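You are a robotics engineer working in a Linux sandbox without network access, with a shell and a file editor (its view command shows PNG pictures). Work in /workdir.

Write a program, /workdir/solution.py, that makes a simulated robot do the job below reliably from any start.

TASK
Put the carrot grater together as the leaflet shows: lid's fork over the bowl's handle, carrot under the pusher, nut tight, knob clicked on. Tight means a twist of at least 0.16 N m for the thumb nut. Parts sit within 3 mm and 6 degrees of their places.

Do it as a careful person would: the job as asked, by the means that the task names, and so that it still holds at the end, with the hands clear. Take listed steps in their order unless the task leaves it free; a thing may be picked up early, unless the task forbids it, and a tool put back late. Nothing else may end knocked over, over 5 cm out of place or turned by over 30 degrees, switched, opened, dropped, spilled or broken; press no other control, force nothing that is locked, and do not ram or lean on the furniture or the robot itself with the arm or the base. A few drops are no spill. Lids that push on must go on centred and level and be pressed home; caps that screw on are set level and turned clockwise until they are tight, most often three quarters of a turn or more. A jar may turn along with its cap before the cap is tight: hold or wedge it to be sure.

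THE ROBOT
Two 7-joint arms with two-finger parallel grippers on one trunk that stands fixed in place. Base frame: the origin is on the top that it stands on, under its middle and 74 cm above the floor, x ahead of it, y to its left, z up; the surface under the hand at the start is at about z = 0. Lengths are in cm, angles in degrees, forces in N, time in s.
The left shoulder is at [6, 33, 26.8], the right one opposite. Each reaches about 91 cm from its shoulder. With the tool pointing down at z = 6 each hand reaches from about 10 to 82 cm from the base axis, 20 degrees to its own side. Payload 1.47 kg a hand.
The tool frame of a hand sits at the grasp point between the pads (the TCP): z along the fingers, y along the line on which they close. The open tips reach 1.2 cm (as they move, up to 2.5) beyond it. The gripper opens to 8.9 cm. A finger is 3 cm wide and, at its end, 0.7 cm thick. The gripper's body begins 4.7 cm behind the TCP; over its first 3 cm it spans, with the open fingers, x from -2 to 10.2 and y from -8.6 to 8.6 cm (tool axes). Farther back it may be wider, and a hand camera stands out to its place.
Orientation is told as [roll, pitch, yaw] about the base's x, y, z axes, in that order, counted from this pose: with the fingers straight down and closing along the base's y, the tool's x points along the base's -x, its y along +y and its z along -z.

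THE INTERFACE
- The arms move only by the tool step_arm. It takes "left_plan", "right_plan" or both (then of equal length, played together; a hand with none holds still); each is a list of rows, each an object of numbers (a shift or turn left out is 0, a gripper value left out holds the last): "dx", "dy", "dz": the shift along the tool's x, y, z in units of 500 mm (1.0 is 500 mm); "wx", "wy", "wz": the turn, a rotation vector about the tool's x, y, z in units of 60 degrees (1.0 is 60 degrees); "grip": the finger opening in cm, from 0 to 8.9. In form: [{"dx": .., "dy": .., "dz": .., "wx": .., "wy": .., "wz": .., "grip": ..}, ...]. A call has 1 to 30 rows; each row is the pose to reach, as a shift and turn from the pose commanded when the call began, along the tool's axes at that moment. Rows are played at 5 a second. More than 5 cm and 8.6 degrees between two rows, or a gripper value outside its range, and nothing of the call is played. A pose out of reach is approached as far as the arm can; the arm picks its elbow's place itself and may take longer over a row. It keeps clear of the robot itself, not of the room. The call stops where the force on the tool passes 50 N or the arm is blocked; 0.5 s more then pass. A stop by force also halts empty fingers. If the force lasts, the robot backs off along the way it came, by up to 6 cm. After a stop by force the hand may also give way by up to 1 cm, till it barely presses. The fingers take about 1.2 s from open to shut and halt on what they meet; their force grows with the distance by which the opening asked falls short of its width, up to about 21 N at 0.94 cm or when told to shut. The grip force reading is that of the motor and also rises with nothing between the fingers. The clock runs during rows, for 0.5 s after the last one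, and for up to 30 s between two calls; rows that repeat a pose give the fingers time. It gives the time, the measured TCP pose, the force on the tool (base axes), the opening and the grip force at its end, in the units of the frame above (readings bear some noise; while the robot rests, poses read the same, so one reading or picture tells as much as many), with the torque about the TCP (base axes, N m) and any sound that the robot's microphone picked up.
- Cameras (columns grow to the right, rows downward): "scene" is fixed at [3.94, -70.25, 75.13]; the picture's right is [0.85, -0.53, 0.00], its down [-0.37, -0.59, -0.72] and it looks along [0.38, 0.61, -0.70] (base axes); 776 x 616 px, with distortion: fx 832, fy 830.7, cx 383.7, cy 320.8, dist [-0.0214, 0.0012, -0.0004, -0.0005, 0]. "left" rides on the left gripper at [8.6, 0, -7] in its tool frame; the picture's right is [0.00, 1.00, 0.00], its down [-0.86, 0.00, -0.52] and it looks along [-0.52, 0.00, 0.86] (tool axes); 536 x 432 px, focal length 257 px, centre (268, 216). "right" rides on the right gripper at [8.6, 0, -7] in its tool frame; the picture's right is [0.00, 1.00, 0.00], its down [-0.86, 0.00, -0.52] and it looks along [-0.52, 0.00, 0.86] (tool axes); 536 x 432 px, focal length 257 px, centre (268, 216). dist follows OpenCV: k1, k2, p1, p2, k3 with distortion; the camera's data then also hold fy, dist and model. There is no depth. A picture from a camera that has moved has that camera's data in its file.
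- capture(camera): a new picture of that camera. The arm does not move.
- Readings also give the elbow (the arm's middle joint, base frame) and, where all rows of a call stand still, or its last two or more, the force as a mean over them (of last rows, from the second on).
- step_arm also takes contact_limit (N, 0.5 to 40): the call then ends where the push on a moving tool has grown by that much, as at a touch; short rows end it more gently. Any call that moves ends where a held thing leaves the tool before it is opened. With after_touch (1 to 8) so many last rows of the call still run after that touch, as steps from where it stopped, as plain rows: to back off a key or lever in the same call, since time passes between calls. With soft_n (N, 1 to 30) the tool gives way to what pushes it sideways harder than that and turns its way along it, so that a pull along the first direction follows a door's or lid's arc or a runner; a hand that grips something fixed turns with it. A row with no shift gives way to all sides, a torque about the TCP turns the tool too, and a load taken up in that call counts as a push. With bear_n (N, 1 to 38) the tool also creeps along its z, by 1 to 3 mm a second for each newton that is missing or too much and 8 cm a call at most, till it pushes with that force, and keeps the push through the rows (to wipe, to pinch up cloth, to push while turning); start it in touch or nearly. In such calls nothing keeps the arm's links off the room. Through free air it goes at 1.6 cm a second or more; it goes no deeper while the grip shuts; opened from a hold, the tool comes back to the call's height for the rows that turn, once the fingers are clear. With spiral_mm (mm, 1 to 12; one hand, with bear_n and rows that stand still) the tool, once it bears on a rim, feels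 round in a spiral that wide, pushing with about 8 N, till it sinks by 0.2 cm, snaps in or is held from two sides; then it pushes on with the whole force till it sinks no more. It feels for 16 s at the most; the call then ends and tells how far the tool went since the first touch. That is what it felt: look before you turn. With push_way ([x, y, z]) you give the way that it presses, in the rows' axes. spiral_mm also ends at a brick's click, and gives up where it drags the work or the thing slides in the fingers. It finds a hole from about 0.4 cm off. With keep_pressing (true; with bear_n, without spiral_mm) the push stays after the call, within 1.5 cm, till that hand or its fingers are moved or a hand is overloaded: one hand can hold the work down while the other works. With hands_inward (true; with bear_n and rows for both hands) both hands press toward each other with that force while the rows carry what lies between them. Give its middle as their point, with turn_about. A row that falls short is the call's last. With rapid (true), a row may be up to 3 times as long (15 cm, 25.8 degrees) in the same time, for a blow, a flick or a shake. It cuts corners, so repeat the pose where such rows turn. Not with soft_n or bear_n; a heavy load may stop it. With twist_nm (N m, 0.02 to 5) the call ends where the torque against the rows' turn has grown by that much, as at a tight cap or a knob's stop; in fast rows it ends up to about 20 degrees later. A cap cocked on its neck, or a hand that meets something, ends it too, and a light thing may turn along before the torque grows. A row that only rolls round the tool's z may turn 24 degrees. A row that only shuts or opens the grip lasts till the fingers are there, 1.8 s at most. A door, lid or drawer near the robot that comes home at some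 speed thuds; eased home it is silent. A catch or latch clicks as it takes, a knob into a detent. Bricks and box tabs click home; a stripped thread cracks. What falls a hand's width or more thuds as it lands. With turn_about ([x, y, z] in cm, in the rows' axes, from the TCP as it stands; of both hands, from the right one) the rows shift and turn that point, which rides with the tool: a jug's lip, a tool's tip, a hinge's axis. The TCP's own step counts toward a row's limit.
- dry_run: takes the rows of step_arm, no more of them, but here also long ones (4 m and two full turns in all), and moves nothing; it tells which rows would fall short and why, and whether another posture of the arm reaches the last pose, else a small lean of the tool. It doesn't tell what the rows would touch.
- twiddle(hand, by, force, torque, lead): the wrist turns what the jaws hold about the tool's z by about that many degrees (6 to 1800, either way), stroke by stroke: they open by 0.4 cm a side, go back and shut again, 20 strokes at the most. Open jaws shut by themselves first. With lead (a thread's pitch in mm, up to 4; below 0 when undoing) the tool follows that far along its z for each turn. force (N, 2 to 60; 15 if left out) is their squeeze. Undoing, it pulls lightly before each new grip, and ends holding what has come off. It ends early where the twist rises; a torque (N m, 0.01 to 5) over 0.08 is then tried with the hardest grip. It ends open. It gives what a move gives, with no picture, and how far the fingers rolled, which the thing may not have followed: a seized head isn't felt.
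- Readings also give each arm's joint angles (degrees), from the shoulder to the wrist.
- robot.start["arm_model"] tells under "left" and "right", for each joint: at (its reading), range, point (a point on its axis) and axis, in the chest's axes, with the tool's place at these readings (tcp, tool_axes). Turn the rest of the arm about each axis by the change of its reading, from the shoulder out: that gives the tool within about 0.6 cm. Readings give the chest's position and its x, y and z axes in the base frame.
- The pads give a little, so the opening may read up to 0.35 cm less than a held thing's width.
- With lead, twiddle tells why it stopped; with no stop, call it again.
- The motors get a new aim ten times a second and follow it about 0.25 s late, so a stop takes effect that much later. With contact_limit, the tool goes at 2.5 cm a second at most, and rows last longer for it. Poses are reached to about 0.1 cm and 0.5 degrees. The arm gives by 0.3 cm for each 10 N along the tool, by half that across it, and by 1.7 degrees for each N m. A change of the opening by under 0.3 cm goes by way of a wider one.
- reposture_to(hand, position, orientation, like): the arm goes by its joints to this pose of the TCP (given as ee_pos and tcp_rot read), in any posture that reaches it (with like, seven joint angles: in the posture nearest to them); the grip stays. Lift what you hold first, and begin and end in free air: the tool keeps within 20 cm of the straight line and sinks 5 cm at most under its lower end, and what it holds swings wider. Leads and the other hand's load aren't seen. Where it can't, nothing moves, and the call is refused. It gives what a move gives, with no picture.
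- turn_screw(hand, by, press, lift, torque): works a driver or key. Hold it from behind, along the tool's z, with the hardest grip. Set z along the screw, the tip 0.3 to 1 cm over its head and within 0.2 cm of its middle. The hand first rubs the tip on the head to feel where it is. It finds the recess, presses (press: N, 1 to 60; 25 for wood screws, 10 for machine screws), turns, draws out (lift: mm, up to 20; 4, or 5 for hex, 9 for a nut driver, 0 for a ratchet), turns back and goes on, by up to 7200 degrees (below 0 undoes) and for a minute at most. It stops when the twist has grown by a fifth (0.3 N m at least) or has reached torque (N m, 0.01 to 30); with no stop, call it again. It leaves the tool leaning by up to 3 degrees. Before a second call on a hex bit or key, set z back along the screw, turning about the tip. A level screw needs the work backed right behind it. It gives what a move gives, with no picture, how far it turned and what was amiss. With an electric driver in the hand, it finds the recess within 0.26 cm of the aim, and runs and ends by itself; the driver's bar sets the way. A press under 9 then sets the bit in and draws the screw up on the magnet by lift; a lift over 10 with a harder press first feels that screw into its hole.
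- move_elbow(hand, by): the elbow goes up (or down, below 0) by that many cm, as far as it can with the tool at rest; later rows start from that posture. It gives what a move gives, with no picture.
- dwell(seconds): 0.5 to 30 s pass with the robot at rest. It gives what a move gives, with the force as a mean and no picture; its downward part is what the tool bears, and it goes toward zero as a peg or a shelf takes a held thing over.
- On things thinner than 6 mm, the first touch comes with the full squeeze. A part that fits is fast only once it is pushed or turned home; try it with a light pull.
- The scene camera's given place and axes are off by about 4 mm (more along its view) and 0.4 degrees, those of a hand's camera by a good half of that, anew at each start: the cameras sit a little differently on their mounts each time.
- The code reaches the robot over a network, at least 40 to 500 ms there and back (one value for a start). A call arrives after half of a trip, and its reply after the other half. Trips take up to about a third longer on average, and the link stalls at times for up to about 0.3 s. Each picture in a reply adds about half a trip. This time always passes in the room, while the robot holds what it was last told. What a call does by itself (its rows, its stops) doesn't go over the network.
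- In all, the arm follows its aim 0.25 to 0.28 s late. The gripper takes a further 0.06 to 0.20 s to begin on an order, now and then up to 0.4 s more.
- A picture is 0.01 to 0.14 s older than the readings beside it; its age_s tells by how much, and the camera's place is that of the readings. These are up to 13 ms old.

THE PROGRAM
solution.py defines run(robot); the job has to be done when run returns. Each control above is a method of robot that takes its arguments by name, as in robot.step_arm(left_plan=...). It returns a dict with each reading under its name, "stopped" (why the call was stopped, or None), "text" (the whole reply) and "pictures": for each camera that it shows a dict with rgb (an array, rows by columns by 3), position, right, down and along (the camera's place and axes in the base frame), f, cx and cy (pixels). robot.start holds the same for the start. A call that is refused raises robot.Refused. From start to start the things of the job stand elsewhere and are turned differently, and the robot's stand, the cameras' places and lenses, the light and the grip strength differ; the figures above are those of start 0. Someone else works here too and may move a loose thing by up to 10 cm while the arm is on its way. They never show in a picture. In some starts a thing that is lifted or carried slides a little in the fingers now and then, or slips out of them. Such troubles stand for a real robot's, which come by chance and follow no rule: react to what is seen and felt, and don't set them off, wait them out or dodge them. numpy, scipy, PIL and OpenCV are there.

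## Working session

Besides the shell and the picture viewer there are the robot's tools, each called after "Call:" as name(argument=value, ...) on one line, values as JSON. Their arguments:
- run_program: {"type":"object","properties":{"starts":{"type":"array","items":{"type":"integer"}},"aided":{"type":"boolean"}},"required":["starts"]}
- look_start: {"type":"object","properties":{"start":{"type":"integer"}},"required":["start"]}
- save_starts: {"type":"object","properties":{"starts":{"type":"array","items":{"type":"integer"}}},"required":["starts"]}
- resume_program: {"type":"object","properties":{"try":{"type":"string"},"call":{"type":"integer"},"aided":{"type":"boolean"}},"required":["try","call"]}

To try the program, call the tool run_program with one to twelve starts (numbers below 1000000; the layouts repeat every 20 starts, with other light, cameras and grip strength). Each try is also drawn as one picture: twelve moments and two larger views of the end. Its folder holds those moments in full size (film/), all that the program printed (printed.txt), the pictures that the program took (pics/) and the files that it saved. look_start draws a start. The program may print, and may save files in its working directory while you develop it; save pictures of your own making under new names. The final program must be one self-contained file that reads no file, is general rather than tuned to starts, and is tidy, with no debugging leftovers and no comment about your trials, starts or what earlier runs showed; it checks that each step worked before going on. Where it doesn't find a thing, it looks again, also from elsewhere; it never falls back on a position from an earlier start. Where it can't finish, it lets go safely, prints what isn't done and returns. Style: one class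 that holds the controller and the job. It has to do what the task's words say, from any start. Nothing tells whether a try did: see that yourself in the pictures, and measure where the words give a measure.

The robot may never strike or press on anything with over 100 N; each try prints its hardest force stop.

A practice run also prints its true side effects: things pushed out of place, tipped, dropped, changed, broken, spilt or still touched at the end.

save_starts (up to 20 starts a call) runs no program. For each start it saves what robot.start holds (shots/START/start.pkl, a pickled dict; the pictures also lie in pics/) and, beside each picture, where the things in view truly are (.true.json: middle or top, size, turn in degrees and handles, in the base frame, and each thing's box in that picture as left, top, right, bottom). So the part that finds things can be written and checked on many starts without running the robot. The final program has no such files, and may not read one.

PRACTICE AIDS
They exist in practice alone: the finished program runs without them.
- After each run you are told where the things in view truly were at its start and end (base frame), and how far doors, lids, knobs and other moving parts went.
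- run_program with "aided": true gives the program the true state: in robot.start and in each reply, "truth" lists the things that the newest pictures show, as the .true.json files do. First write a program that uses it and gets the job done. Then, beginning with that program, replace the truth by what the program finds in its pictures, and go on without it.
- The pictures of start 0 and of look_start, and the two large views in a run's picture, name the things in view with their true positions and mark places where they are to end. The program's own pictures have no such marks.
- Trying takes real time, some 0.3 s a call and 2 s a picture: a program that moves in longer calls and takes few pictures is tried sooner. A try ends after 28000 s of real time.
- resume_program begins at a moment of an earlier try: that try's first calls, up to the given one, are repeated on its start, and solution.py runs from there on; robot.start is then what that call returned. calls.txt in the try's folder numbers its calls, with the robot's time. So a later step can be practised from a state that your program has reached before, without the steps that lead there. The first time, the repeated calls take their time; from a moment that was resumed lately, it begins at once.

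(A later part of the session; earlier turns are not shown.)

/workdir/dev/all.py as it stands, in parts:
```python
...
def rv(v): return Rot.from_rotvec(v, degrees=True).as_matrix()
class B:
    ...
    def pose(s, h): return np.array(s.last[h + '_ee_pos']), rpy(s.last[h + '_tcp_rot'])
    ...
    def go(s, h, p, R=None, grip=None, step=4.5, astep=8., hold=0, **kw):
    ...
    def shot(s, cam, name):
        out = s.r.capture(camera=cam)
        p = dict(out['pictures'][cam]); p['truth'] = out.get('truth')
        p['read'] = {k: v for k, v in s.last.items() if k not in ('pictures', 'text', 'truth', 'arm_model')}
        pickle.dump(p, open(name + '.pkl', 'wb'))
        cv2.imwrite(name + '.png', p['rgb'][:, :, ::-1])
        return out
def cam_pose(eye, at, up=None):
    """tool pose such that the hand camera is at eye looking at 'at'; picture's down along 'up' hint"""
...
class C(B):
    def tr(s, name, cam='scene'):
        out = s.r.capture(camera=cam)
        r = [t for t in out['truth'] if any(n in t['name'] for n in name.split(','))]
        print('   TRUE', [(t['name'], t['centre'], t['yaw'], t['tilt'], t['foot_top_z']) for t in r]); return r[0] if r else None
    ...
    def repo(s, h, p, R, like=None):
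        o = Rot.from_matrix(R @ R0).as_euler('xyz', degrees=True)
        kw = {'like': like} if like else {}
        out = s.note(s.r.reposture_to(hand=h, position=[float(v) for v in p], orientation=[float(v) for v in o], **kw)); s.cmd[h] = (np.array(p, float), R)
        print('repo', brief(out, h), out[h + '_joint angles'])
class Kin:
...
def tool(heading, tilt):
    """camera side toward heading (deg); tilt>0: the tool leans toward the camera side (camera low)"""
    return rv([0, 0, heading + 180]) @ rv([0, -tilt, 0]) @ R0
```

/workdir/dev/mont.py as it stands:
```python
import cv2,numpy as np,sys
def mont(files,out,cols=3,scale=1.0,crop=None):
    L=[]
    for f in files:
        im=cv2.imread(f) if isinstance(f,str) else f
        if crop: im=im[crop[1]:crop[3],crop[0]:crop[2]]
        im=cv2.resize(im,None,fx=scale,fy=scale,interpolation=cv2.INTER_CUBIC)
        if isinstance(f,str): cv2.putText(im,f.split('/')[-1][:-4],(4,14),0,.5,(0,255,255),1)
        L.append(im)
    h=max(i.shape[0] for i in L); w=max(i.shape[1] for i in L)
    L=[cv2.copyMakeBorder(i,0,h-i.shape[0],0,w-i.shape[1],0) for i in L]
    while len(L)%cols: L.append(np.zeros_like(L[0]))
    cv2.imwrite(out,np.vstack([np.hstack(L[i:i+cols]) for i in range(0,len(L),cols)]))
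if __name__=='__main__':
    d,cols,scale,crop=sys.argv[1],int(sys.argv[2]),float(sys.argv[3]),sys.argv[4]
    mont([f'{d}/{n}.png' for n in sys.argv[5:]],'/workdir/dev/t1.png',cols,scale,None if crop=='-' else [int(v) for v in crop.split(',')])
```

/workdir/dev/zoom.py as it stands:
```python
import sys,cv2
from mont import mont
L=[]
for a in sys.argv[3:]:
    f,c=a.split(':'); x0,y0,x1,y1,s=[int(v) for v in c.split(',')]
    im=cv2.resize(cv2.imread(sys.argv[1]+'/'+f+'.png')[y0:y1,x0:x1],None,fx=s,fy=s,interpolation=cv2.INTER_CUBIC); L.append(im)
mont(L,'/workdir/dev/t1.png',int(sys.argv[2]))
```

View /workdir/dev/t2.png

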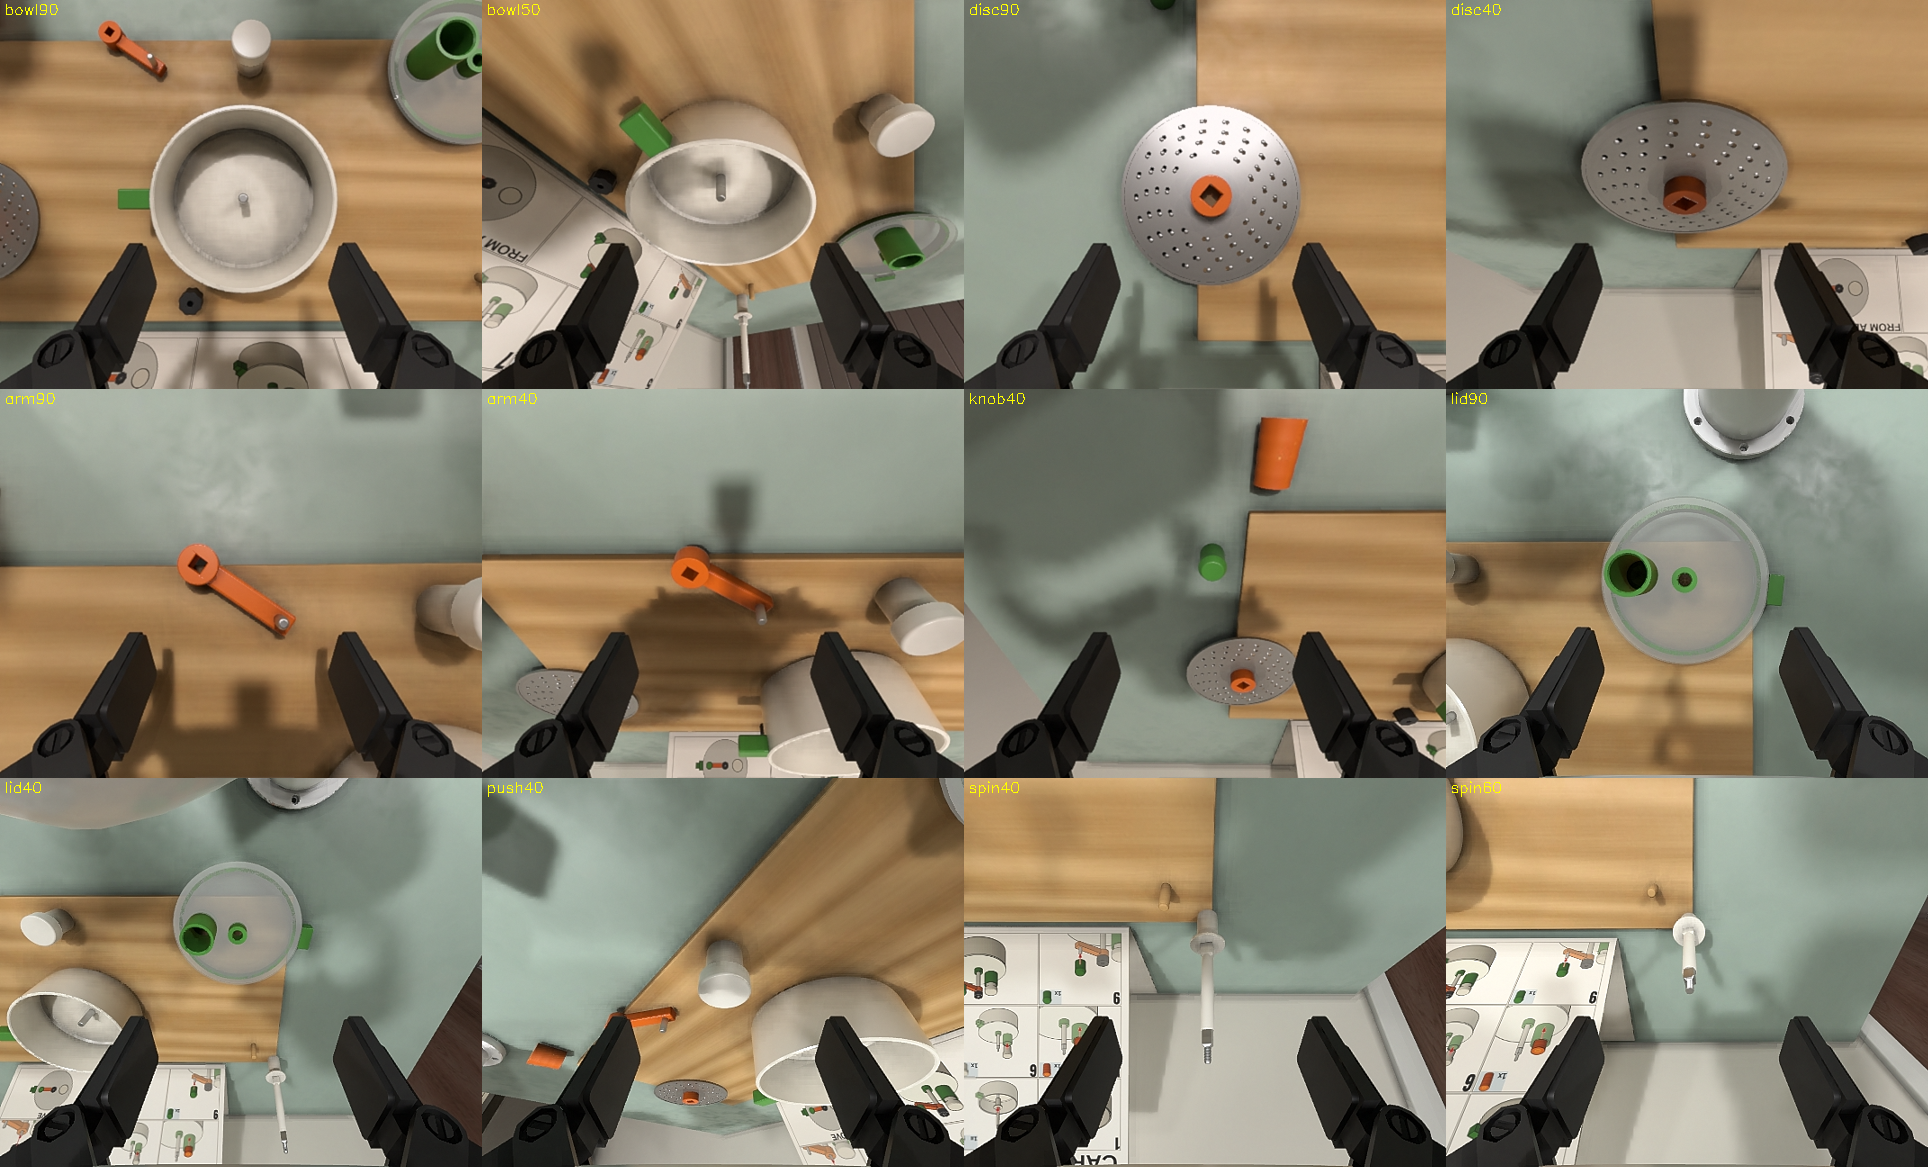

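View /workdir/dev/t1.png

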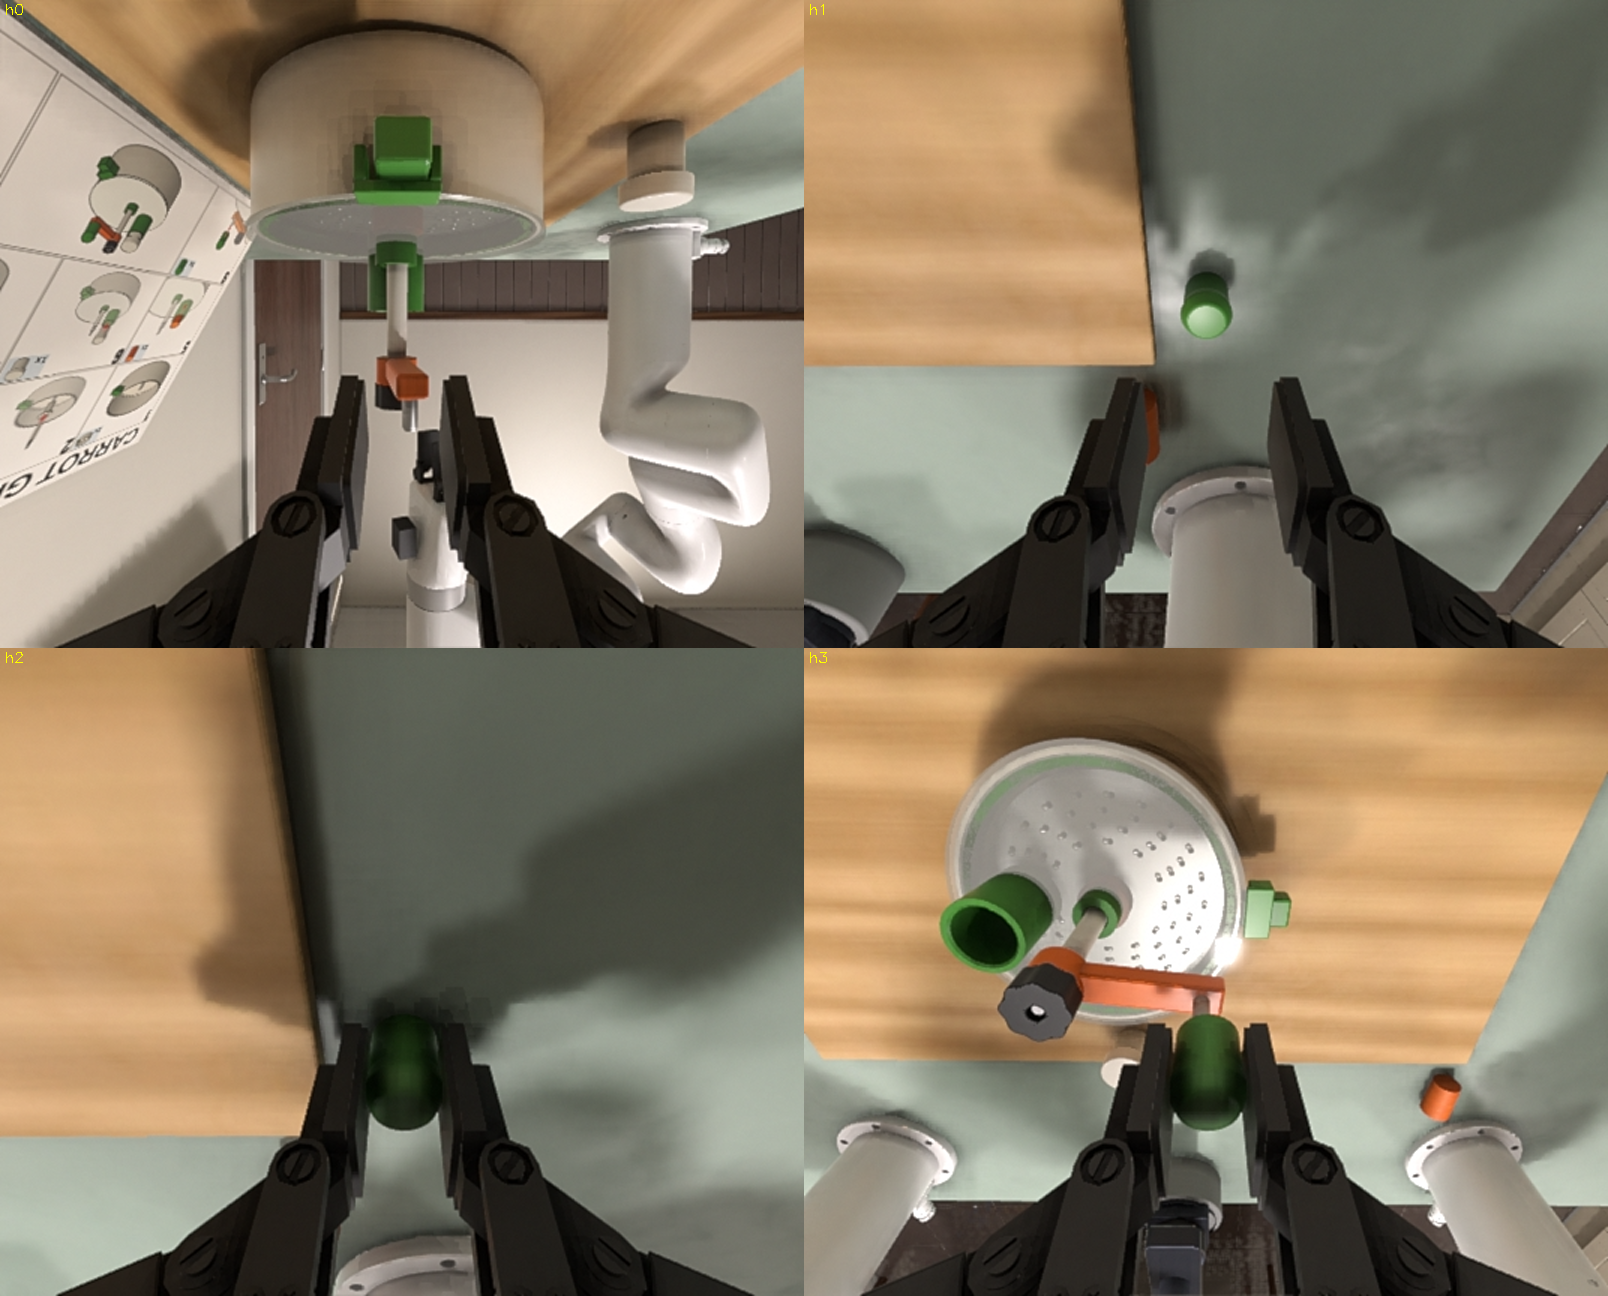

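```bash
cd /workdir; python3 - <<'E'
import cv2,sys
sys.path.insert(0,'dev')
from mont import mont
L=[cv2.rotate(cv2.imread(f'runs/003_start0/leaf{i}.png'),cv2.ROTATE_180) for i in range(6)]
mont(L,'dev/t1.png',3,1.25)
E
cat runs/018_start0/printed.txt | tail -40; cat runs/019_start0/printed.txt | tail -40
```

```text
call {} [39.55, 2.6, 18.36] [0.1, 0.7, 60.7] F [-0.8, -1.4, 0.9] T [-0.01, 0.24, 0.22] g 2.44 t 479.9 []
   R [-2.6, 2.4, 1.2]
   TRUE [('drive spindle', [39.5, 2.9, 9.5], -14.0, 1, [1.8, 17.3]), ('crank arm', [39.3, 0.1, 15.9], -99.0, 1, [14.6, 17.2]), ('thumb nut', [39.7, 2.9, 16.7], 175.0, 1, [16.0, 17.5])]
call {} [39.53, 2.65, 18.34] [-0.1, 0.2, 20.8] F [-1.9, 3.0, 3.2] T [0.13, 0.07, 0.3] g 2.48 t 483.2 []
   R [-4.6, -0.3, 0.2]
   TRUE [('drive spindle', [39.6, 2.8, 9.5], -17.0, 2, [1.8, 17.3]), ('crank arm', [39.3, 0.0, 15.9], -101.0, 2, [14.5, 17.2]), ('thumb nut', [39.8, 2.7, 16.7], 137.0, 2, [16.0, 17.5])]
call {} [39.55, 2.85, 18.32] [-0.3, 0.1, -19.4] F [-2.2, 4.6, 3.3] T [0.14, 0.03, 0.21] g 2.61 t 486.5 []
   R [-3.6, 0.8, -0.2]
   TRUE [('drive spindle', [39.9, 2.8, 9.6], -19.0, 3, [1.8, 17.4]), ('crank arm', [39.5, 0.0, 15.9], -103.0, 2, [14.5, 17.3]), ('thumb nut', [40.1, 2.6, 16.8], 120.0, 3, [16.0, 17.6])]
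grip left 4 3.96 0.0 F [0.6, 0.2, -0.2] t 488.6 None
   TRUE [('drive spindle', [39.6, 2.9, 9.5], -13.0, 0, [1.8, 17.2]), ('crank arm', [39.4, 0.2, 15.9], -97.0, 0, [14.6, 17.2]), ('thumb nut', [39.7, 2.9, 16.7], 126.0, 0, [16.0, 17.5])]
   TRUE [('crank knob', [25.2, -30.8, 1.5], 59.0, 0, [0.0, 3.0])]
repo [25.21, -30.78, 21.48] [0.0, -0.1, 179.8] F [-0.3, 0.2, 0.4] T [-0.05, 0.0, -0.03] g 2.35 t 496.6 [] [4.1, -61.7, 2.0, 163.0, 1.8, 78.8, 4.8]
   TRUE [('crank knob', [25.2, -30.8, 1.5], 59.0, 0, [0.0, 3.0])]
   exact [-0.05 -0.01  0.24] [ 0.   0.2 -0.1]
   exact end [-0.06 -0.01  0.  ] [ 0.   0.1 -0.1]
grip right 0 2.35 21.3 F [0.4, 0.3, 0.6] t 504.0 None
   TRUE [('crank arm', [39.4, 0.2, 15.9], -97.0, 0, [14.6, 17.2])]
   TRUE [('crank knob', [39.0, -3.0, 20.3], 59.0, 0, [18.8, 21.8])]
   exact [-0.    0.03  0.8 ] [-0.  -0.1 -0.1]
   exact [-0.17 -0.07 -0.06] [-0.  -0.1 -0.1]
   exact [ 0.02  0.08 -0.07] [-0.  -0.1 -0.1]
   exact end [ 0.03 -0.05  0.02] [0.3 0.3 0.4]
down 4 [39.25, -3.15, 20.47] [-0.3, -0.3, -179.6] F [0.3, -0.1, 1.1] T [-0.02, 0.01, -0.02] g 2.35 t 518.6 ["stopped in row 6 (right hand): the force on the tool changed by as much as was asked; the commande
   TRUE [('crank arm', [39.3, 0.2, 15.9], -97.0, 0, [14.6, 17.2]), ('crank knob', [39.3, -3.1, 18.7], 60.0, 0, [17.2, 20.2])]
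call {} [39.16, -3.14, 20.45] [-0.3, -0.3, -179.6] F [-0.3, 0.3, 3.0] T [-0.04, 0.03, 0.01] g 2.35 t 519.9 []
   TRUE [('crank arm', [39.3, 0.2, 15.9], -97.0, 0, [14.6, 17.2]), ('crank knob', [39.2, -3.1, 18.7], 60.0, 0, [17.1, 20.2])]
call {} [39.15, -3.15, 20.44] [-0.3, -0.3, -179.6] F [-0.4, 0.1, 4.5] T [-0.01, -0.01, 0.02] g 2.35 t 521.1 []
   TRUE [('crank arm', [39.3, 0.1, 15.9], -97.0, 0, [14.5, 17.2]), ('crank knob', [39.2, -3.1, 18.6], 60.0, 0, [17.1, 20.2])]
call {} [39.19, -3.12, 20.41] [-0.3, -0.3, -179.6] F [-0.7, -2.5, 6.9] T [-0.04, 0.05, 0.0] g 2.35 t 522.4 []
   TRUE [('crank arm', [39.3, 0.1, 15.9], -97.0, 1, [14.5, 17.2]), ('crank knob', [39.3, -3.1, 18.6], 60.0, 0, [17.1, 20.1])]
call {} [39.2, -3.08, 20.42] [-0.3, -0.3, -179.6] F [-0.1, -2.5, 6.4] T [-0.06, 0.03, 0.01] g 2.35 t 523.7 []
   TRUE [('crank arm', [39.3, 0.1, 15.9], -97.0, 1, [14.5, 17.2]), ('crank knob', [39.2, -3.1, 18.6], 60.0, 1, [17.1, 20.1])]
call {} [39.2, -3.0, 20.39] [-0.3, -0.3, -179.6] F [0.3, -2.2, 7.9] T [-0.07, 0.08, 0.0] g 2.35 t 525.0 []
   TRUE [('crank arm', [39.3, 0.1, 15.9], -97.0, 1, [14.5, 17.2]), ('crank knob', [39.3, -3.0, 18.6], 60.0, 1, [17.1, 20.1])]
call {} [39.23, -3.01, 20.27] [-0.3, -0.3, -179.6] F [0.4, -3.3, 10.1] T [-0.1, 0.05, -0.01] g 2.35 t 526.3 []
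   TRUE [('crank arm', [39.1, 0.0, 15.8], -98.0, 1, [14.5, 17.2]), ('crank knob', [39.2, -3.0, 18.5], 60.0, 5, [16.9, 20.1])]
   TRUE [('crank arm', [39.3, 0.2, 15.9], -97.0, 0, [14.6, 17.2]), ('crank knob', [39.2, -3.1, 18.7], 60.0, 0, [17.2, 20.2])]
call {'bear_n': 4, 'spiral_mm': 3, 'push_way': [0.003490651415223732, -8.470329472543003e-22, 0.9999939076577904]} [39.27, -2.92, 20.34] [0.1, -0.4, 179.4] F [-0.9, -1.3, 3.7] T [-0.05, 0.05, -0.02] g 2.33 t 538.1 ['the right tool went since the first touch: [0.07, 0.14, -0.14]']
   TRUE [('crank arm', [39.3, -0.1, 15.8], -99.0, 2, [14.4, 17.3]), ('crank knob', [39.3, -2.9, 18.5], 59.0, 1, [17.0, 20.1]), ('grater bowl', [39.6, 1.6, 4.3], -92.0, 0, [1.0, 7.6])]
call {} [39.25, -2.93, 20.31] [0.0, -0.3, -179.5] F [-0.2, -1.3, 7.6] T [-0.01, 0.04, -0.01] g 2.33 t 539.4 []
   TRUE [('crank arm', [39.2, -0.1, 15.8], -98.0, 2, [14.4, 17.3]), ('crank knob', [39.3, -2.9, 18.5], 60.0, 1, [17.0, 20.0])]
call {} [39.26, -2.89, 20.29] [0.0, -0.3, -179.5] F [0.2, 0.7, 8.3] T [-0.05, 0.02, -0.02] g 2.33 t 540.7 []
   TRUE [('crank arm', [39.2, -0.1, 15.8], -99.0, 2, [14.4, 17.3]), ('crank knob', [39.3, -2.9, 18.5], 60.0, 2, [16.9, 20.0])]
call {} [39.31, -2.9, 20.26] [-0.1, -0.3, -179.5] F [0.6, -1.3, 9.4] T [-0.1, 0.01, 0.0] g 2.33 t 542.0 []
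   TRUE [('crank arm', [39.2, -0.1, 15.8], -99.0, 2, [14.4, 17.3]), ('crank knob', [39.3, -2.9, 18.5], 60.0, 3, [16.9, 20.1])]
call {} [39.36, -2.81, 20.21] [-0.1, -0.2, -179.5] F [0.2, -1.7, 11.7] T [-0.06, 0.06, -0.03] g 2.33 t 543.3 []
   TRUE [('crank arm', [39.1, -0.1, 15.8], -100.0, 2, [14.4, 17.3]), ('crank knob', [39.3, -2.8, 18.4], 60.0, 6, [16.8, 20.1])]
call {} [39.4, -2.73, 20.12] [-0.2, -0.2, -179.4] F [1.3, 0.3, 10.9] T [-0.07, 0.06, -0.01] g 2.33 t 544.6 []
   TRUE [('crank arm', [39.0, -0.1, 15.8], -101.0, 2, [14.4, 17.3]), ('crank knob', [39.3, -2.7, 18.4], 61.0, 10, [16.6, 20.1])]
call {} [39.49, -2.66, 19.9] [-0.3, -0.1, -179.4] F [1.6, 1.1, 11.6] T [-0.04, 0.1, 0.03] g 2.33 t 545.9 []
   TRUE [('crank arm', [38.9, -0.1, 15.8], -104.0, 2, [14.4, 17.3]), ('crank knob', [39.3, -2.6, 18.2], 63.0, 20, [16.3, 20.2])]
call {} [39.45, -2.65, 19.79] [-0.4, -0.2, -179.4] F [1.4, 1.3, 10.8] T [-0.01, 0.09, 0.0] g 2.33 t 547.2 []
   TRUE [('crank arm', [38.7, -0.1, 15.8], -106.0, 2, [14.4, 17.3]), ('crank knob', [39.2, -2.6, 18.1], 63.0, 23, [16.1, 20.2])]
call {} [39.43, -2.63, 19.58] [-0.3, -0.2, -179.4] F [1.7, 1.9, 8.6] T [0.02, 0.07, -0.02] g 2.33 t 548.5 []
   TRUE [('crank arm', [38.6, 0.0, 15.8], -109.0, 2, [14.4, 17.3]), ('crank knob', [39.1, -2.6, 18.0], 64.0, 28, [15.9, 20.1])]
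call {} [39.43, -2.68, 19.31] [-0.3, -0.2, -179.4] F [2.0, 2.3, 7.0] T [0.03, 0.08, -0.06] g 2.33 t 549.8 []
   TRUE [('crank arm', [38.4, 0.0, 15.8], -111.0, 2, [14.4, 17.3]), ('crank knob', [39.1, -2.7, 17.8], 65.0, 34, [15.6, 19.9])]
call {} [39.4, -2.71, 19.07] [-0.2, -0.3, -179.5] F [1.8, 2.3, 4.9] T [0.07, 0.07, -0.05] g 2.33 t 551.1 []
   TRUE [('crank arm', [38.3, 0.1, 15.8], -114.0, 2, [14.4, 17.3]), ('crank knob', [39.0, -2.7, 17.6], 66.0, 38, [15.4, 19.8])]
```

View /workdir/dev/t1.png

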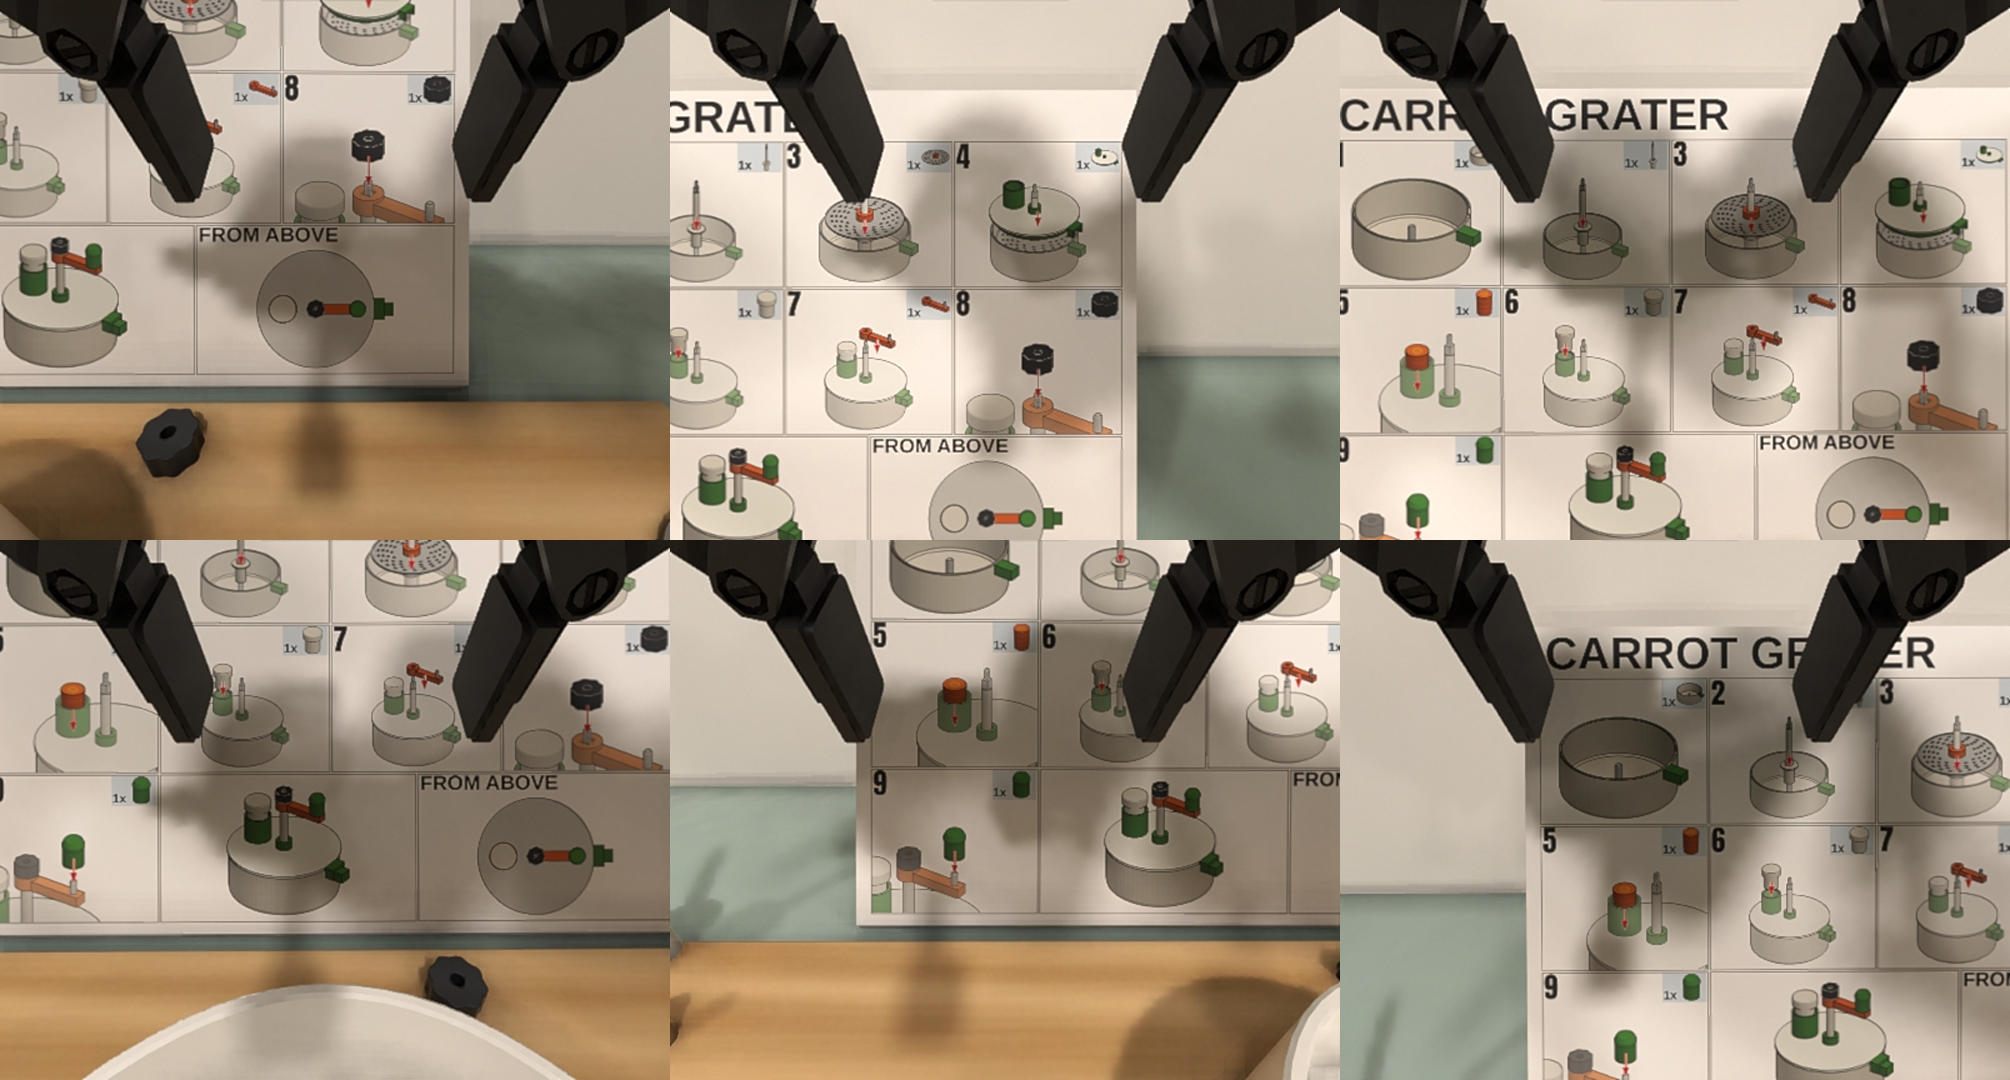

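```bash
cd /workdir; sed -n '/^def run/,$p' runs/018_start0/solution.py; sed -n '/^def run/,$p' runs/010_start0/solution.py;  cat dev/all.py > solution.py; cat >> solution.py <<'E'
def run(robot):
    b = C(robot); b.verbose = False
    h = 'right'
    print(b.pose('left'), b.pose('right'), b.last['left_joint angles'])
    p, R = b.pose(h)
    b.go(h, [33, -3, 30], R)
    R2 = rv([70, 0, 0]) @ R
    b.go(h, [33, -3, 30], R2); b.tr('knob', h)
    K = Kin(robot.start['arm_model']['left']) if 'arm_model' in robot.start else None
    kb = np.array([33, -3, 30.]) + R2 @ [0, 0, 3.2]
    pl, Rl = cam_pose(kb + [0, 13, 1], kb, [0, 0, 1])
    print(pl, Rl)
    b.go('left', b.pose('left')[0], grip=8.9)
    b.repo('left', pl, Rl)
    b.shot('left', 'k0'); b.shot('scene', 'k1')
E
```

```text
def run(robot):
    b = C(robot); b.verbose = False
    h = 'left'
    for k in range(3):
        rows = [{'wz': 4 * (i + 1) / 60} for i in range(10)]
        b.call(h, rows + rows[-1:] * 3); print('   R', b.last['right_wrist_force'])
        b.tr('nut,crank arm,spindle', 'right')
    b.grip(h, 4); b.up(h, 8); b.go(h, [35, 30, 30])
    h = 'right'
    b.go(h, b.cmd[h][0] + [0, -5, 0]); b.tr('nut,crank arm,spindle', 'right'); b.shot(h, 'h0')
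    b.go(h, b.cmd[h][0] + [0, -8, 10])
    t = b.tr('knob', 'scene'); c = np.array(t['centre'])
    R = tool(0, 0)
    b.repo(h, c + [0, 0, 20], R, [5, -60, 0, 160, 0, 80, 0])
    b.go(h, c + [0, 0, 9], R, grip=4, step=2); t = b.tr('knob', h); c = np.array(t['centre']); b.shot(h, 'h1')
    b.go(h, c + [0, 0, 2], R, step=1); b.exact(h, c + [0, 0, 1.8], n=1); b.grip(h, 0); b.shot(h, 'h2')
    b.go(h, c + [0, 0, 22], R, step=1.2)
    t = b.tr('crank arm', 'scene'); u = rv([0, 0, t['yaw']])[:, 0]; pin = np.array(t['centre']) + 3.25 * u; pin[2] = 22
    b.go(h, pin, R, step=1.5); t = b.tr('knob', h); d = pin - t['centre']; d[2] = -.8
    b.exact(h, b.pose(h)[0] + d, tol=.05); b.shot(h, 'h3')
    b.down(h, 4, step=.25, lim=4); b.tr('knob,crank arm', h)
    for k in range(6):
        b.call(h, [{'dz': .1 / 50}] * 3); b.tr('knob,crank arm', h)
def run(robot):
    b = C(robot); b.verbose = True
    h = 'left'
    b.go(h, b.cmd[h][0] + [0, 0, 2], step=.5); b.tr('lid', h)
    b.note(robot.dwell(seconds=10)); b.tr('lid', h)
    b.go(h, b.cmd[h][0] + [0, 0, 15], step=1); b.tr('lid', h)
    b.go(h, b.cmd[h][0] + [10, 0, 0], step=2); b.tr('lid', h)
    b.note(robot.dwell(seconds=5)); b.tr('lid', h)
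    b.go(h, [40, 20, 34], rpy([0, 0, -60]), step=2); b.tr('lid', h)
    p, Rr = look([40, 20, 29], 70, -10, 22)
    b.repo('right', p, Rr); b.shot('right', 'l5'); b.tr('lid', 'right')
    b.go(h, [40, 20, 34], rpy([0, 0, 30]), step=2, hold=3); b.shot('right', 'l6'); b.tr('lid', 'right')
    b.go(h, [40, 22, 34], rpy([0, 0, 70]), step=2, hold=3); b.shot('right', 'l7'); b.tr('lid', 'right')
    b.go(h, [40, 22, 40], rpy([0, 0, 70]), step=2, hold=3); b.shot('right', 'l8'); b.tr('lid', 'right')
```

Call:
resume_program(try="018_start0", call=304, aided=true)

```text
start 0: the program ran to its end; ended at 528 s after 7 calls; force stops 0; side effects: gr knob is still touched; picture: runs/020_start0/film.png
truly, at the start (base frame, cm): drive spindle middle [52.2, 33.5, 8.7], turned 103.0 degrees; grating disc middle [41.7, -26.9, 1.8], turned -39.0 degrees; grater lid middle [25.4, 27.6, 3.7], turned 84.0 degrees; carrot piece middle [17.2, -26.6, 1.3], turned 88.0 degrees; food pusher middle [24.1, 3.8, 3.2], turned -155.0 degrees; crank arm middle [22.9, -9.0, 2.3], turned 55.0 degrees; thumb nut middle [50.5, -2.7, 1.7], turned 158.0 degrees; crank knob middle [25.2, -30.8, 1.5], turned 59.0 degrees; grater bowl middle [39.2, 1.6, 4.3], turned -90.0 degrees; grater board middle [37.2, 3.0, 1.9], turned -90.0 degrees; leaflet middle [64.2, 3.0, 13.3], turned -90.0 degrees
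truly, at the end (base frame, cm): drive spindle middle [39.6, 2.9, 9.5], turned -13.0 degrees; grating disc middle [39.6, 2.9, 6.6], turned -10.0 degrees; grater lid middle [39.7, 2.2, 9.1], turned -91.0 degrees; carrot piece middle [17.2, -26.6, 1.3], turned 88.0 degrees; food pusher middle [24.2, 3.8, 3.2], turned -155.0 degrees; crank arm middle [39.4, 0.2, 15.9], turned -97.0 degrees; thumb nut middle [39.7, 2.9, 16.7], turned 126.0 degrees; crank knob middle [33.0, -1.3, 29.4], turned 30.0 degrees; grater bowl middle [39.6, 1.6, 4.3], turned -92.0 degrees; grater board middle [37.3, 3.0, 1.9], turned -90.0 degrees; leaflet middle [64.2, 3.0, 13.3], turned -90.0 degrees
(array([35.05, 29.56, 29.99]), array([[-0.94263575,  0.33381951,  0.00154259],
       [ 0.33380483,  0.94262247, -0.00610082],
       [-0.00349065, -0.00523593, -0.9999802 ]])) (array([39.01, -2.99, 22.04]), array([[ 0.99999695, -0.00174228,  0.00174837],
       [-0.00174533, -0.99999696,  0.00174228],
       [ 0.00174533, -0.00174533, -0.99999695]])) [41.5, -42.1, -25.1, 137.1, -16.3, 82.3, -175.0]
   TRUE [('crank knob', [33.0, -1.3, 29.4], 30.0, 70, [27.4, 31.4])]
[33.00559478  2.31244061 32.83403899] [[ 0.00000000e+00  1.00000000e+00 -1.06419364e-16]
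 [ 5.81708235e-01  0.00000000e+00 -8.13397523e-01]
 [-8.13397523e-01 -1.11022302e-16 -5.81708235e-01]]
repo [33.04, 2.3, 32.89] [-0.2, -54.4, -90.1] F [0.6, 0.0, -0.5] T [-0.02, 0.01, 0.01] g 8.82 t 527.3 [] [17.6, -34.6, 8.8, 146.8, 66.2, 59.4, 83.3]
```

```bash
cd /workdir; python3 dev/zoom.py runs/020_start0 2 k0:0,0,536,432,2 k0:210,160,330,280,7
```

```text
(no output)
```

View /workdir/dev/t1.png

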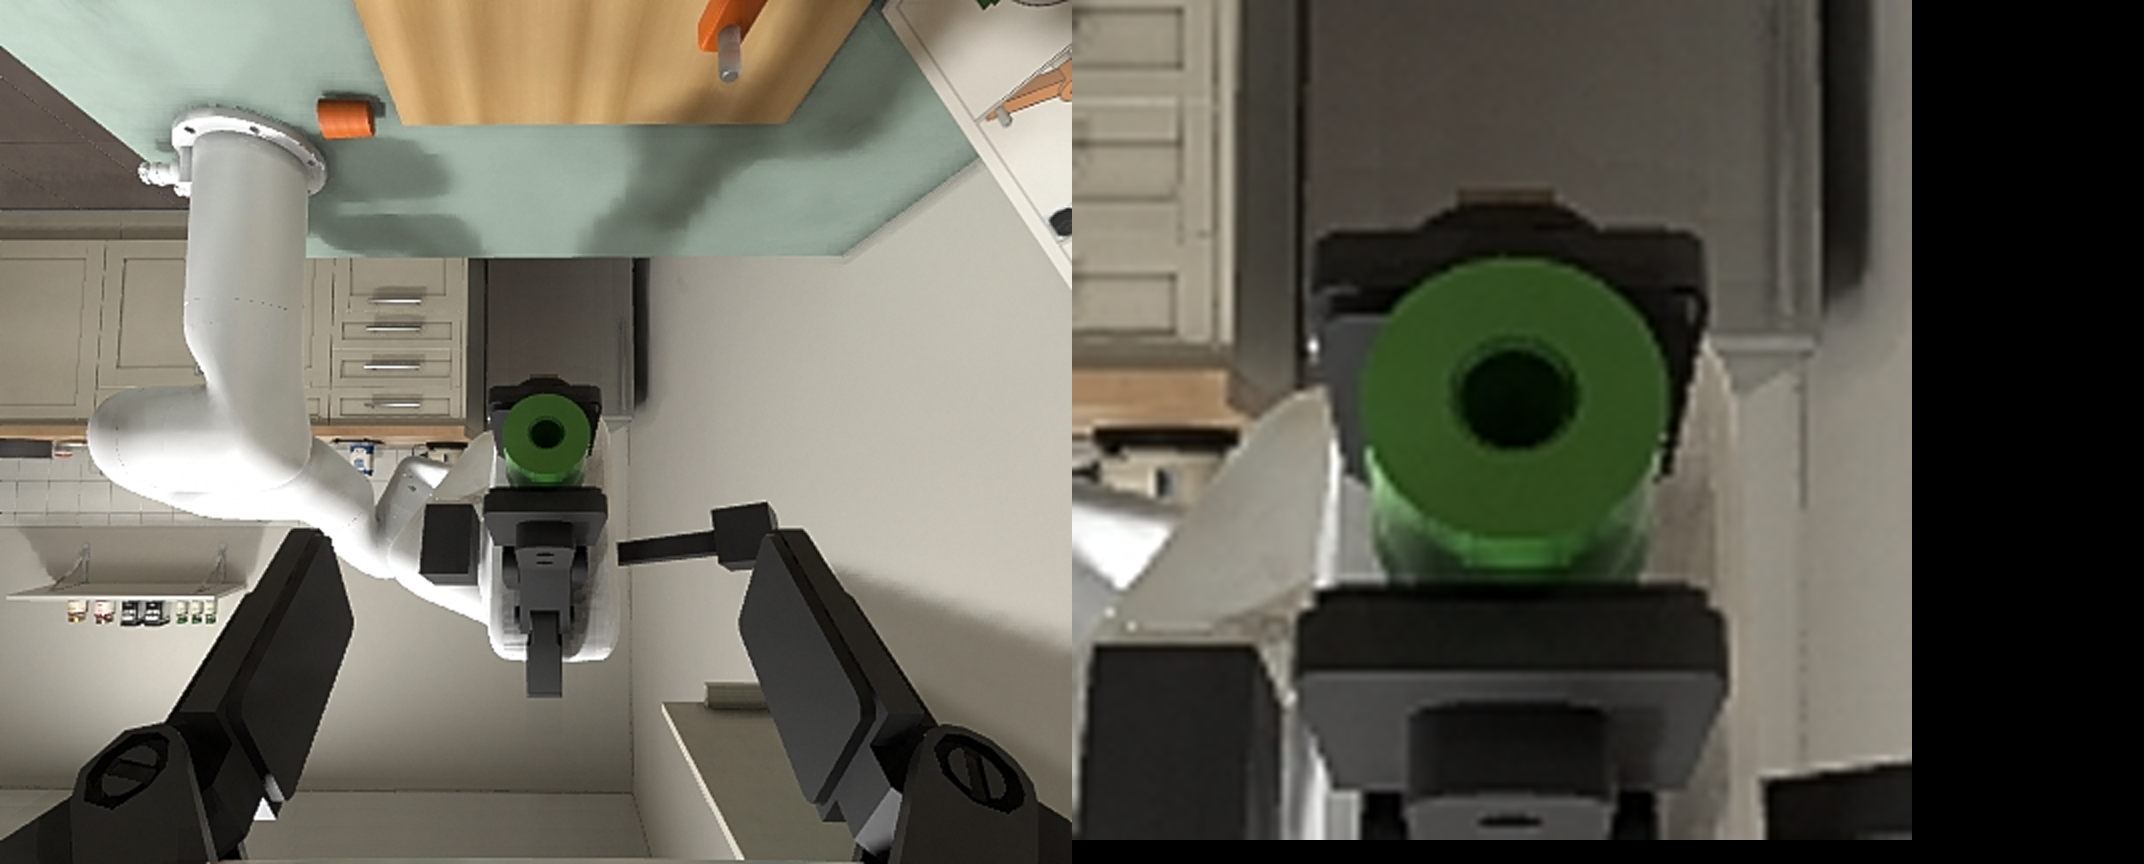

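```bash
cd /workdir; cat dev/all.py > solution.py; cat >> solution.py <<'E'
def run(robot):
    b = C(robot); b.verbose = False
    h = 'right'
    R = tool(-90, 0); p = np.array([35., -10, 25]); log = []
    b.repo(h, p, R, [38, -20, 0, 125, 0, 75, -50])
    def mv(d, tag, **kw):
        nonlocal p
        p = p + d
        o = b.go(h, p, R, **kw); q, Q = b.pose(h)
        e = Rot.from_matrix(Q @ R.T).as_rotvec(degrees=True)
        print(tag, np.round(d, 2), 'err', np.round(q - p, 2), np.round(e, 2), o['time'])
    for i in range(4): mv(np.zeros(3), 'still', hold=2)
    for ax in range(3):
        for s in (.05, -.05, .2, -.2):
            for i in range(5): mv(np.eye(3)[ax] * s, 'step', hold=1)
    for i in range(4):
        mv(np.array([0, 0, -2.]), 'slow', step=.25, hold=1); mv(np.array([0, 0, 2.]), 'slow', step=.25, hold=1)
    for i in range(4):
        mv(np.array([0, 0, -2.]), 'fast', step=2, hold=3); mv(np.array([0, 0, 2.]), 'fast', step=2, hold=3)
    for i in range(4):
        mv(np.array([0, 0, -2.]), 'lim', step=.25, contact_limit=5); mv(np.array([0, 0, 2.]), 'lim', step=.25, contact_limit=5)
    for i in range(4):
        mv(np.array([0, 0, -.4]), 'short', step=1, hold=0); mv(np.array([0, 0, .4]), 'short', step=1, hold=0)
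    for i in range(4):
        mv(np.array([0, 0, -.4]), 'shortslow', step=.04, hold=0); mv(np.array([0, 0, .4]), 'shortslow', step=.04, hold=0)
E
```

```text
(no output)
```

Call:
run_program(starts=[0])

```text
start 0: the program crashed; ended at 0 s after 1 calls; force stops 0; side effects: none; picture: runs/021_start0/film.png
truly, at the start (base frame, cm): drive spindle middle [52.2, 33.5, 8.7], turned 103.0 degrees; grating disc middle [41.7, -26.9, 1.8], turned -39.0 degrees; grater lid middle [25.4, 27.6, 3.7], turned 84.0 degrees; carrot piece middle [17.2, -26.6, 1.3], turned 88.0 degrees; food pusher middle [24.1, 3.8, 3.2], turned -155.0 degrees; crank arm middle [22.9, -9.0, 2.3], turned 55.0 degrees; thumb nut middle [50.5, -2.7, 1.7], turned 158.0 degrees; crank knob middle [25.2, -30.8, 1.5], turned 59.0 degrees; grater bowl middle [39.2, 1.6, 4.3], turned -90.0 degrees; grater board middle [37.2, 3.0, 1.9], turned -90.0 degrees; leaflet middle [64.2, 3.0, 13.3], turned -90.0 degrees
truly, at the end (base frame, cm): drive spindle middle [52.2, 33.5, 8.7], turned 103.0 degrees; grating disc middle [41.7, -26.9, 1.8], turned -39.0 degrees; grater lid middle [25.4, 27.6, 3.7], turned 84.0 degrees; carrot piece middle [17.2, -26.6, 1.3], turned 88.0 degrees; food pusher middle [24.1, 3.8, 3.2], turned -155.0 degrees; crank arm middle [22.9, -9.0, 2.3], turned 55.0 degrees; thumb nut middle [50.5, -2.7, 1.7], turned 158.0 degrees; crank knob middle [25.2, -30.8, 1.5], turned 59.0 degrees; grater bowl middle [39.2, 1.6, 4.3], turned -90.0 degrees; grater board middle [37.2, 3.0, 1.9], turned -90.0 degrees; leaflet middle [64.2, 3.0, 13.3], turned -90.0 degrees
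Traceback (most recent call last):
  File "solution.py", line 130, in run
    b.repo(h, p, R, [38, -20, 0, 125, 0, 75, -50])
    ~~~~~~^^^^^^^^^^^^^^^^^^^^^^^^^^^^^^^^^^^^^^^^
  File "solution.py", line 99, in repo
    out = s.note(s.r.reposture_to(hand=h, position=[float(v) for v in p], orientation=[float(v) for v in o], **kw)); s.cmd[h] = (np.array(p, float), R)
                 ~~~~~~~~~~~~~~~~^^^^^^^^^^^^^^^^^^^^^^^^^^^^^^^^^^^^^^^^^^^^^^^^^^^^^^^^^^^^^^^^^^^^^^^^^^^^^^^^^
Refused: it found no way there; nothing moved
```

```bash
cd /workdir; cat runs/021_start0/printed.txt
```

```text
Traceback (most recent call last):
  File "solution.py", line 130, in run
    b.repo(h, p, R, [38, -20, 0, 125, 0, 75, -50])
    ~~~~~~^^^^^^^^^^^^^^^^^^^^^^^^^^^^^^^^^^^^^^^^
  File "solution.py", line 99, in repo
    out = s.note(s.r.reposture_to(hand=h, position=[float(v) for v in p], orientation=[float(v) for v in o], **kw)); s.cmd[h] = (np.array(p, float), R)
                 ~~~~~~~~~~~~~~~~^^^^^^^^^^^^^^^^^^^^^^^^^^^^^^^^^^^^^^^^^^^^^^^^^^^^^^^^^^^^^^^^^^^^^^^^^^^^^^^^^
Refused: it found no way there; nothing moved
```

```bash
cd /workdir; sed -i 's/    b.repo(h, p, R, \[38, -20, 0, 125, 0, 75, -50\])/    b.go(h, p, R); print(b.last["right_joint angles"])/' solution.py
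```

```text
(no output)
```

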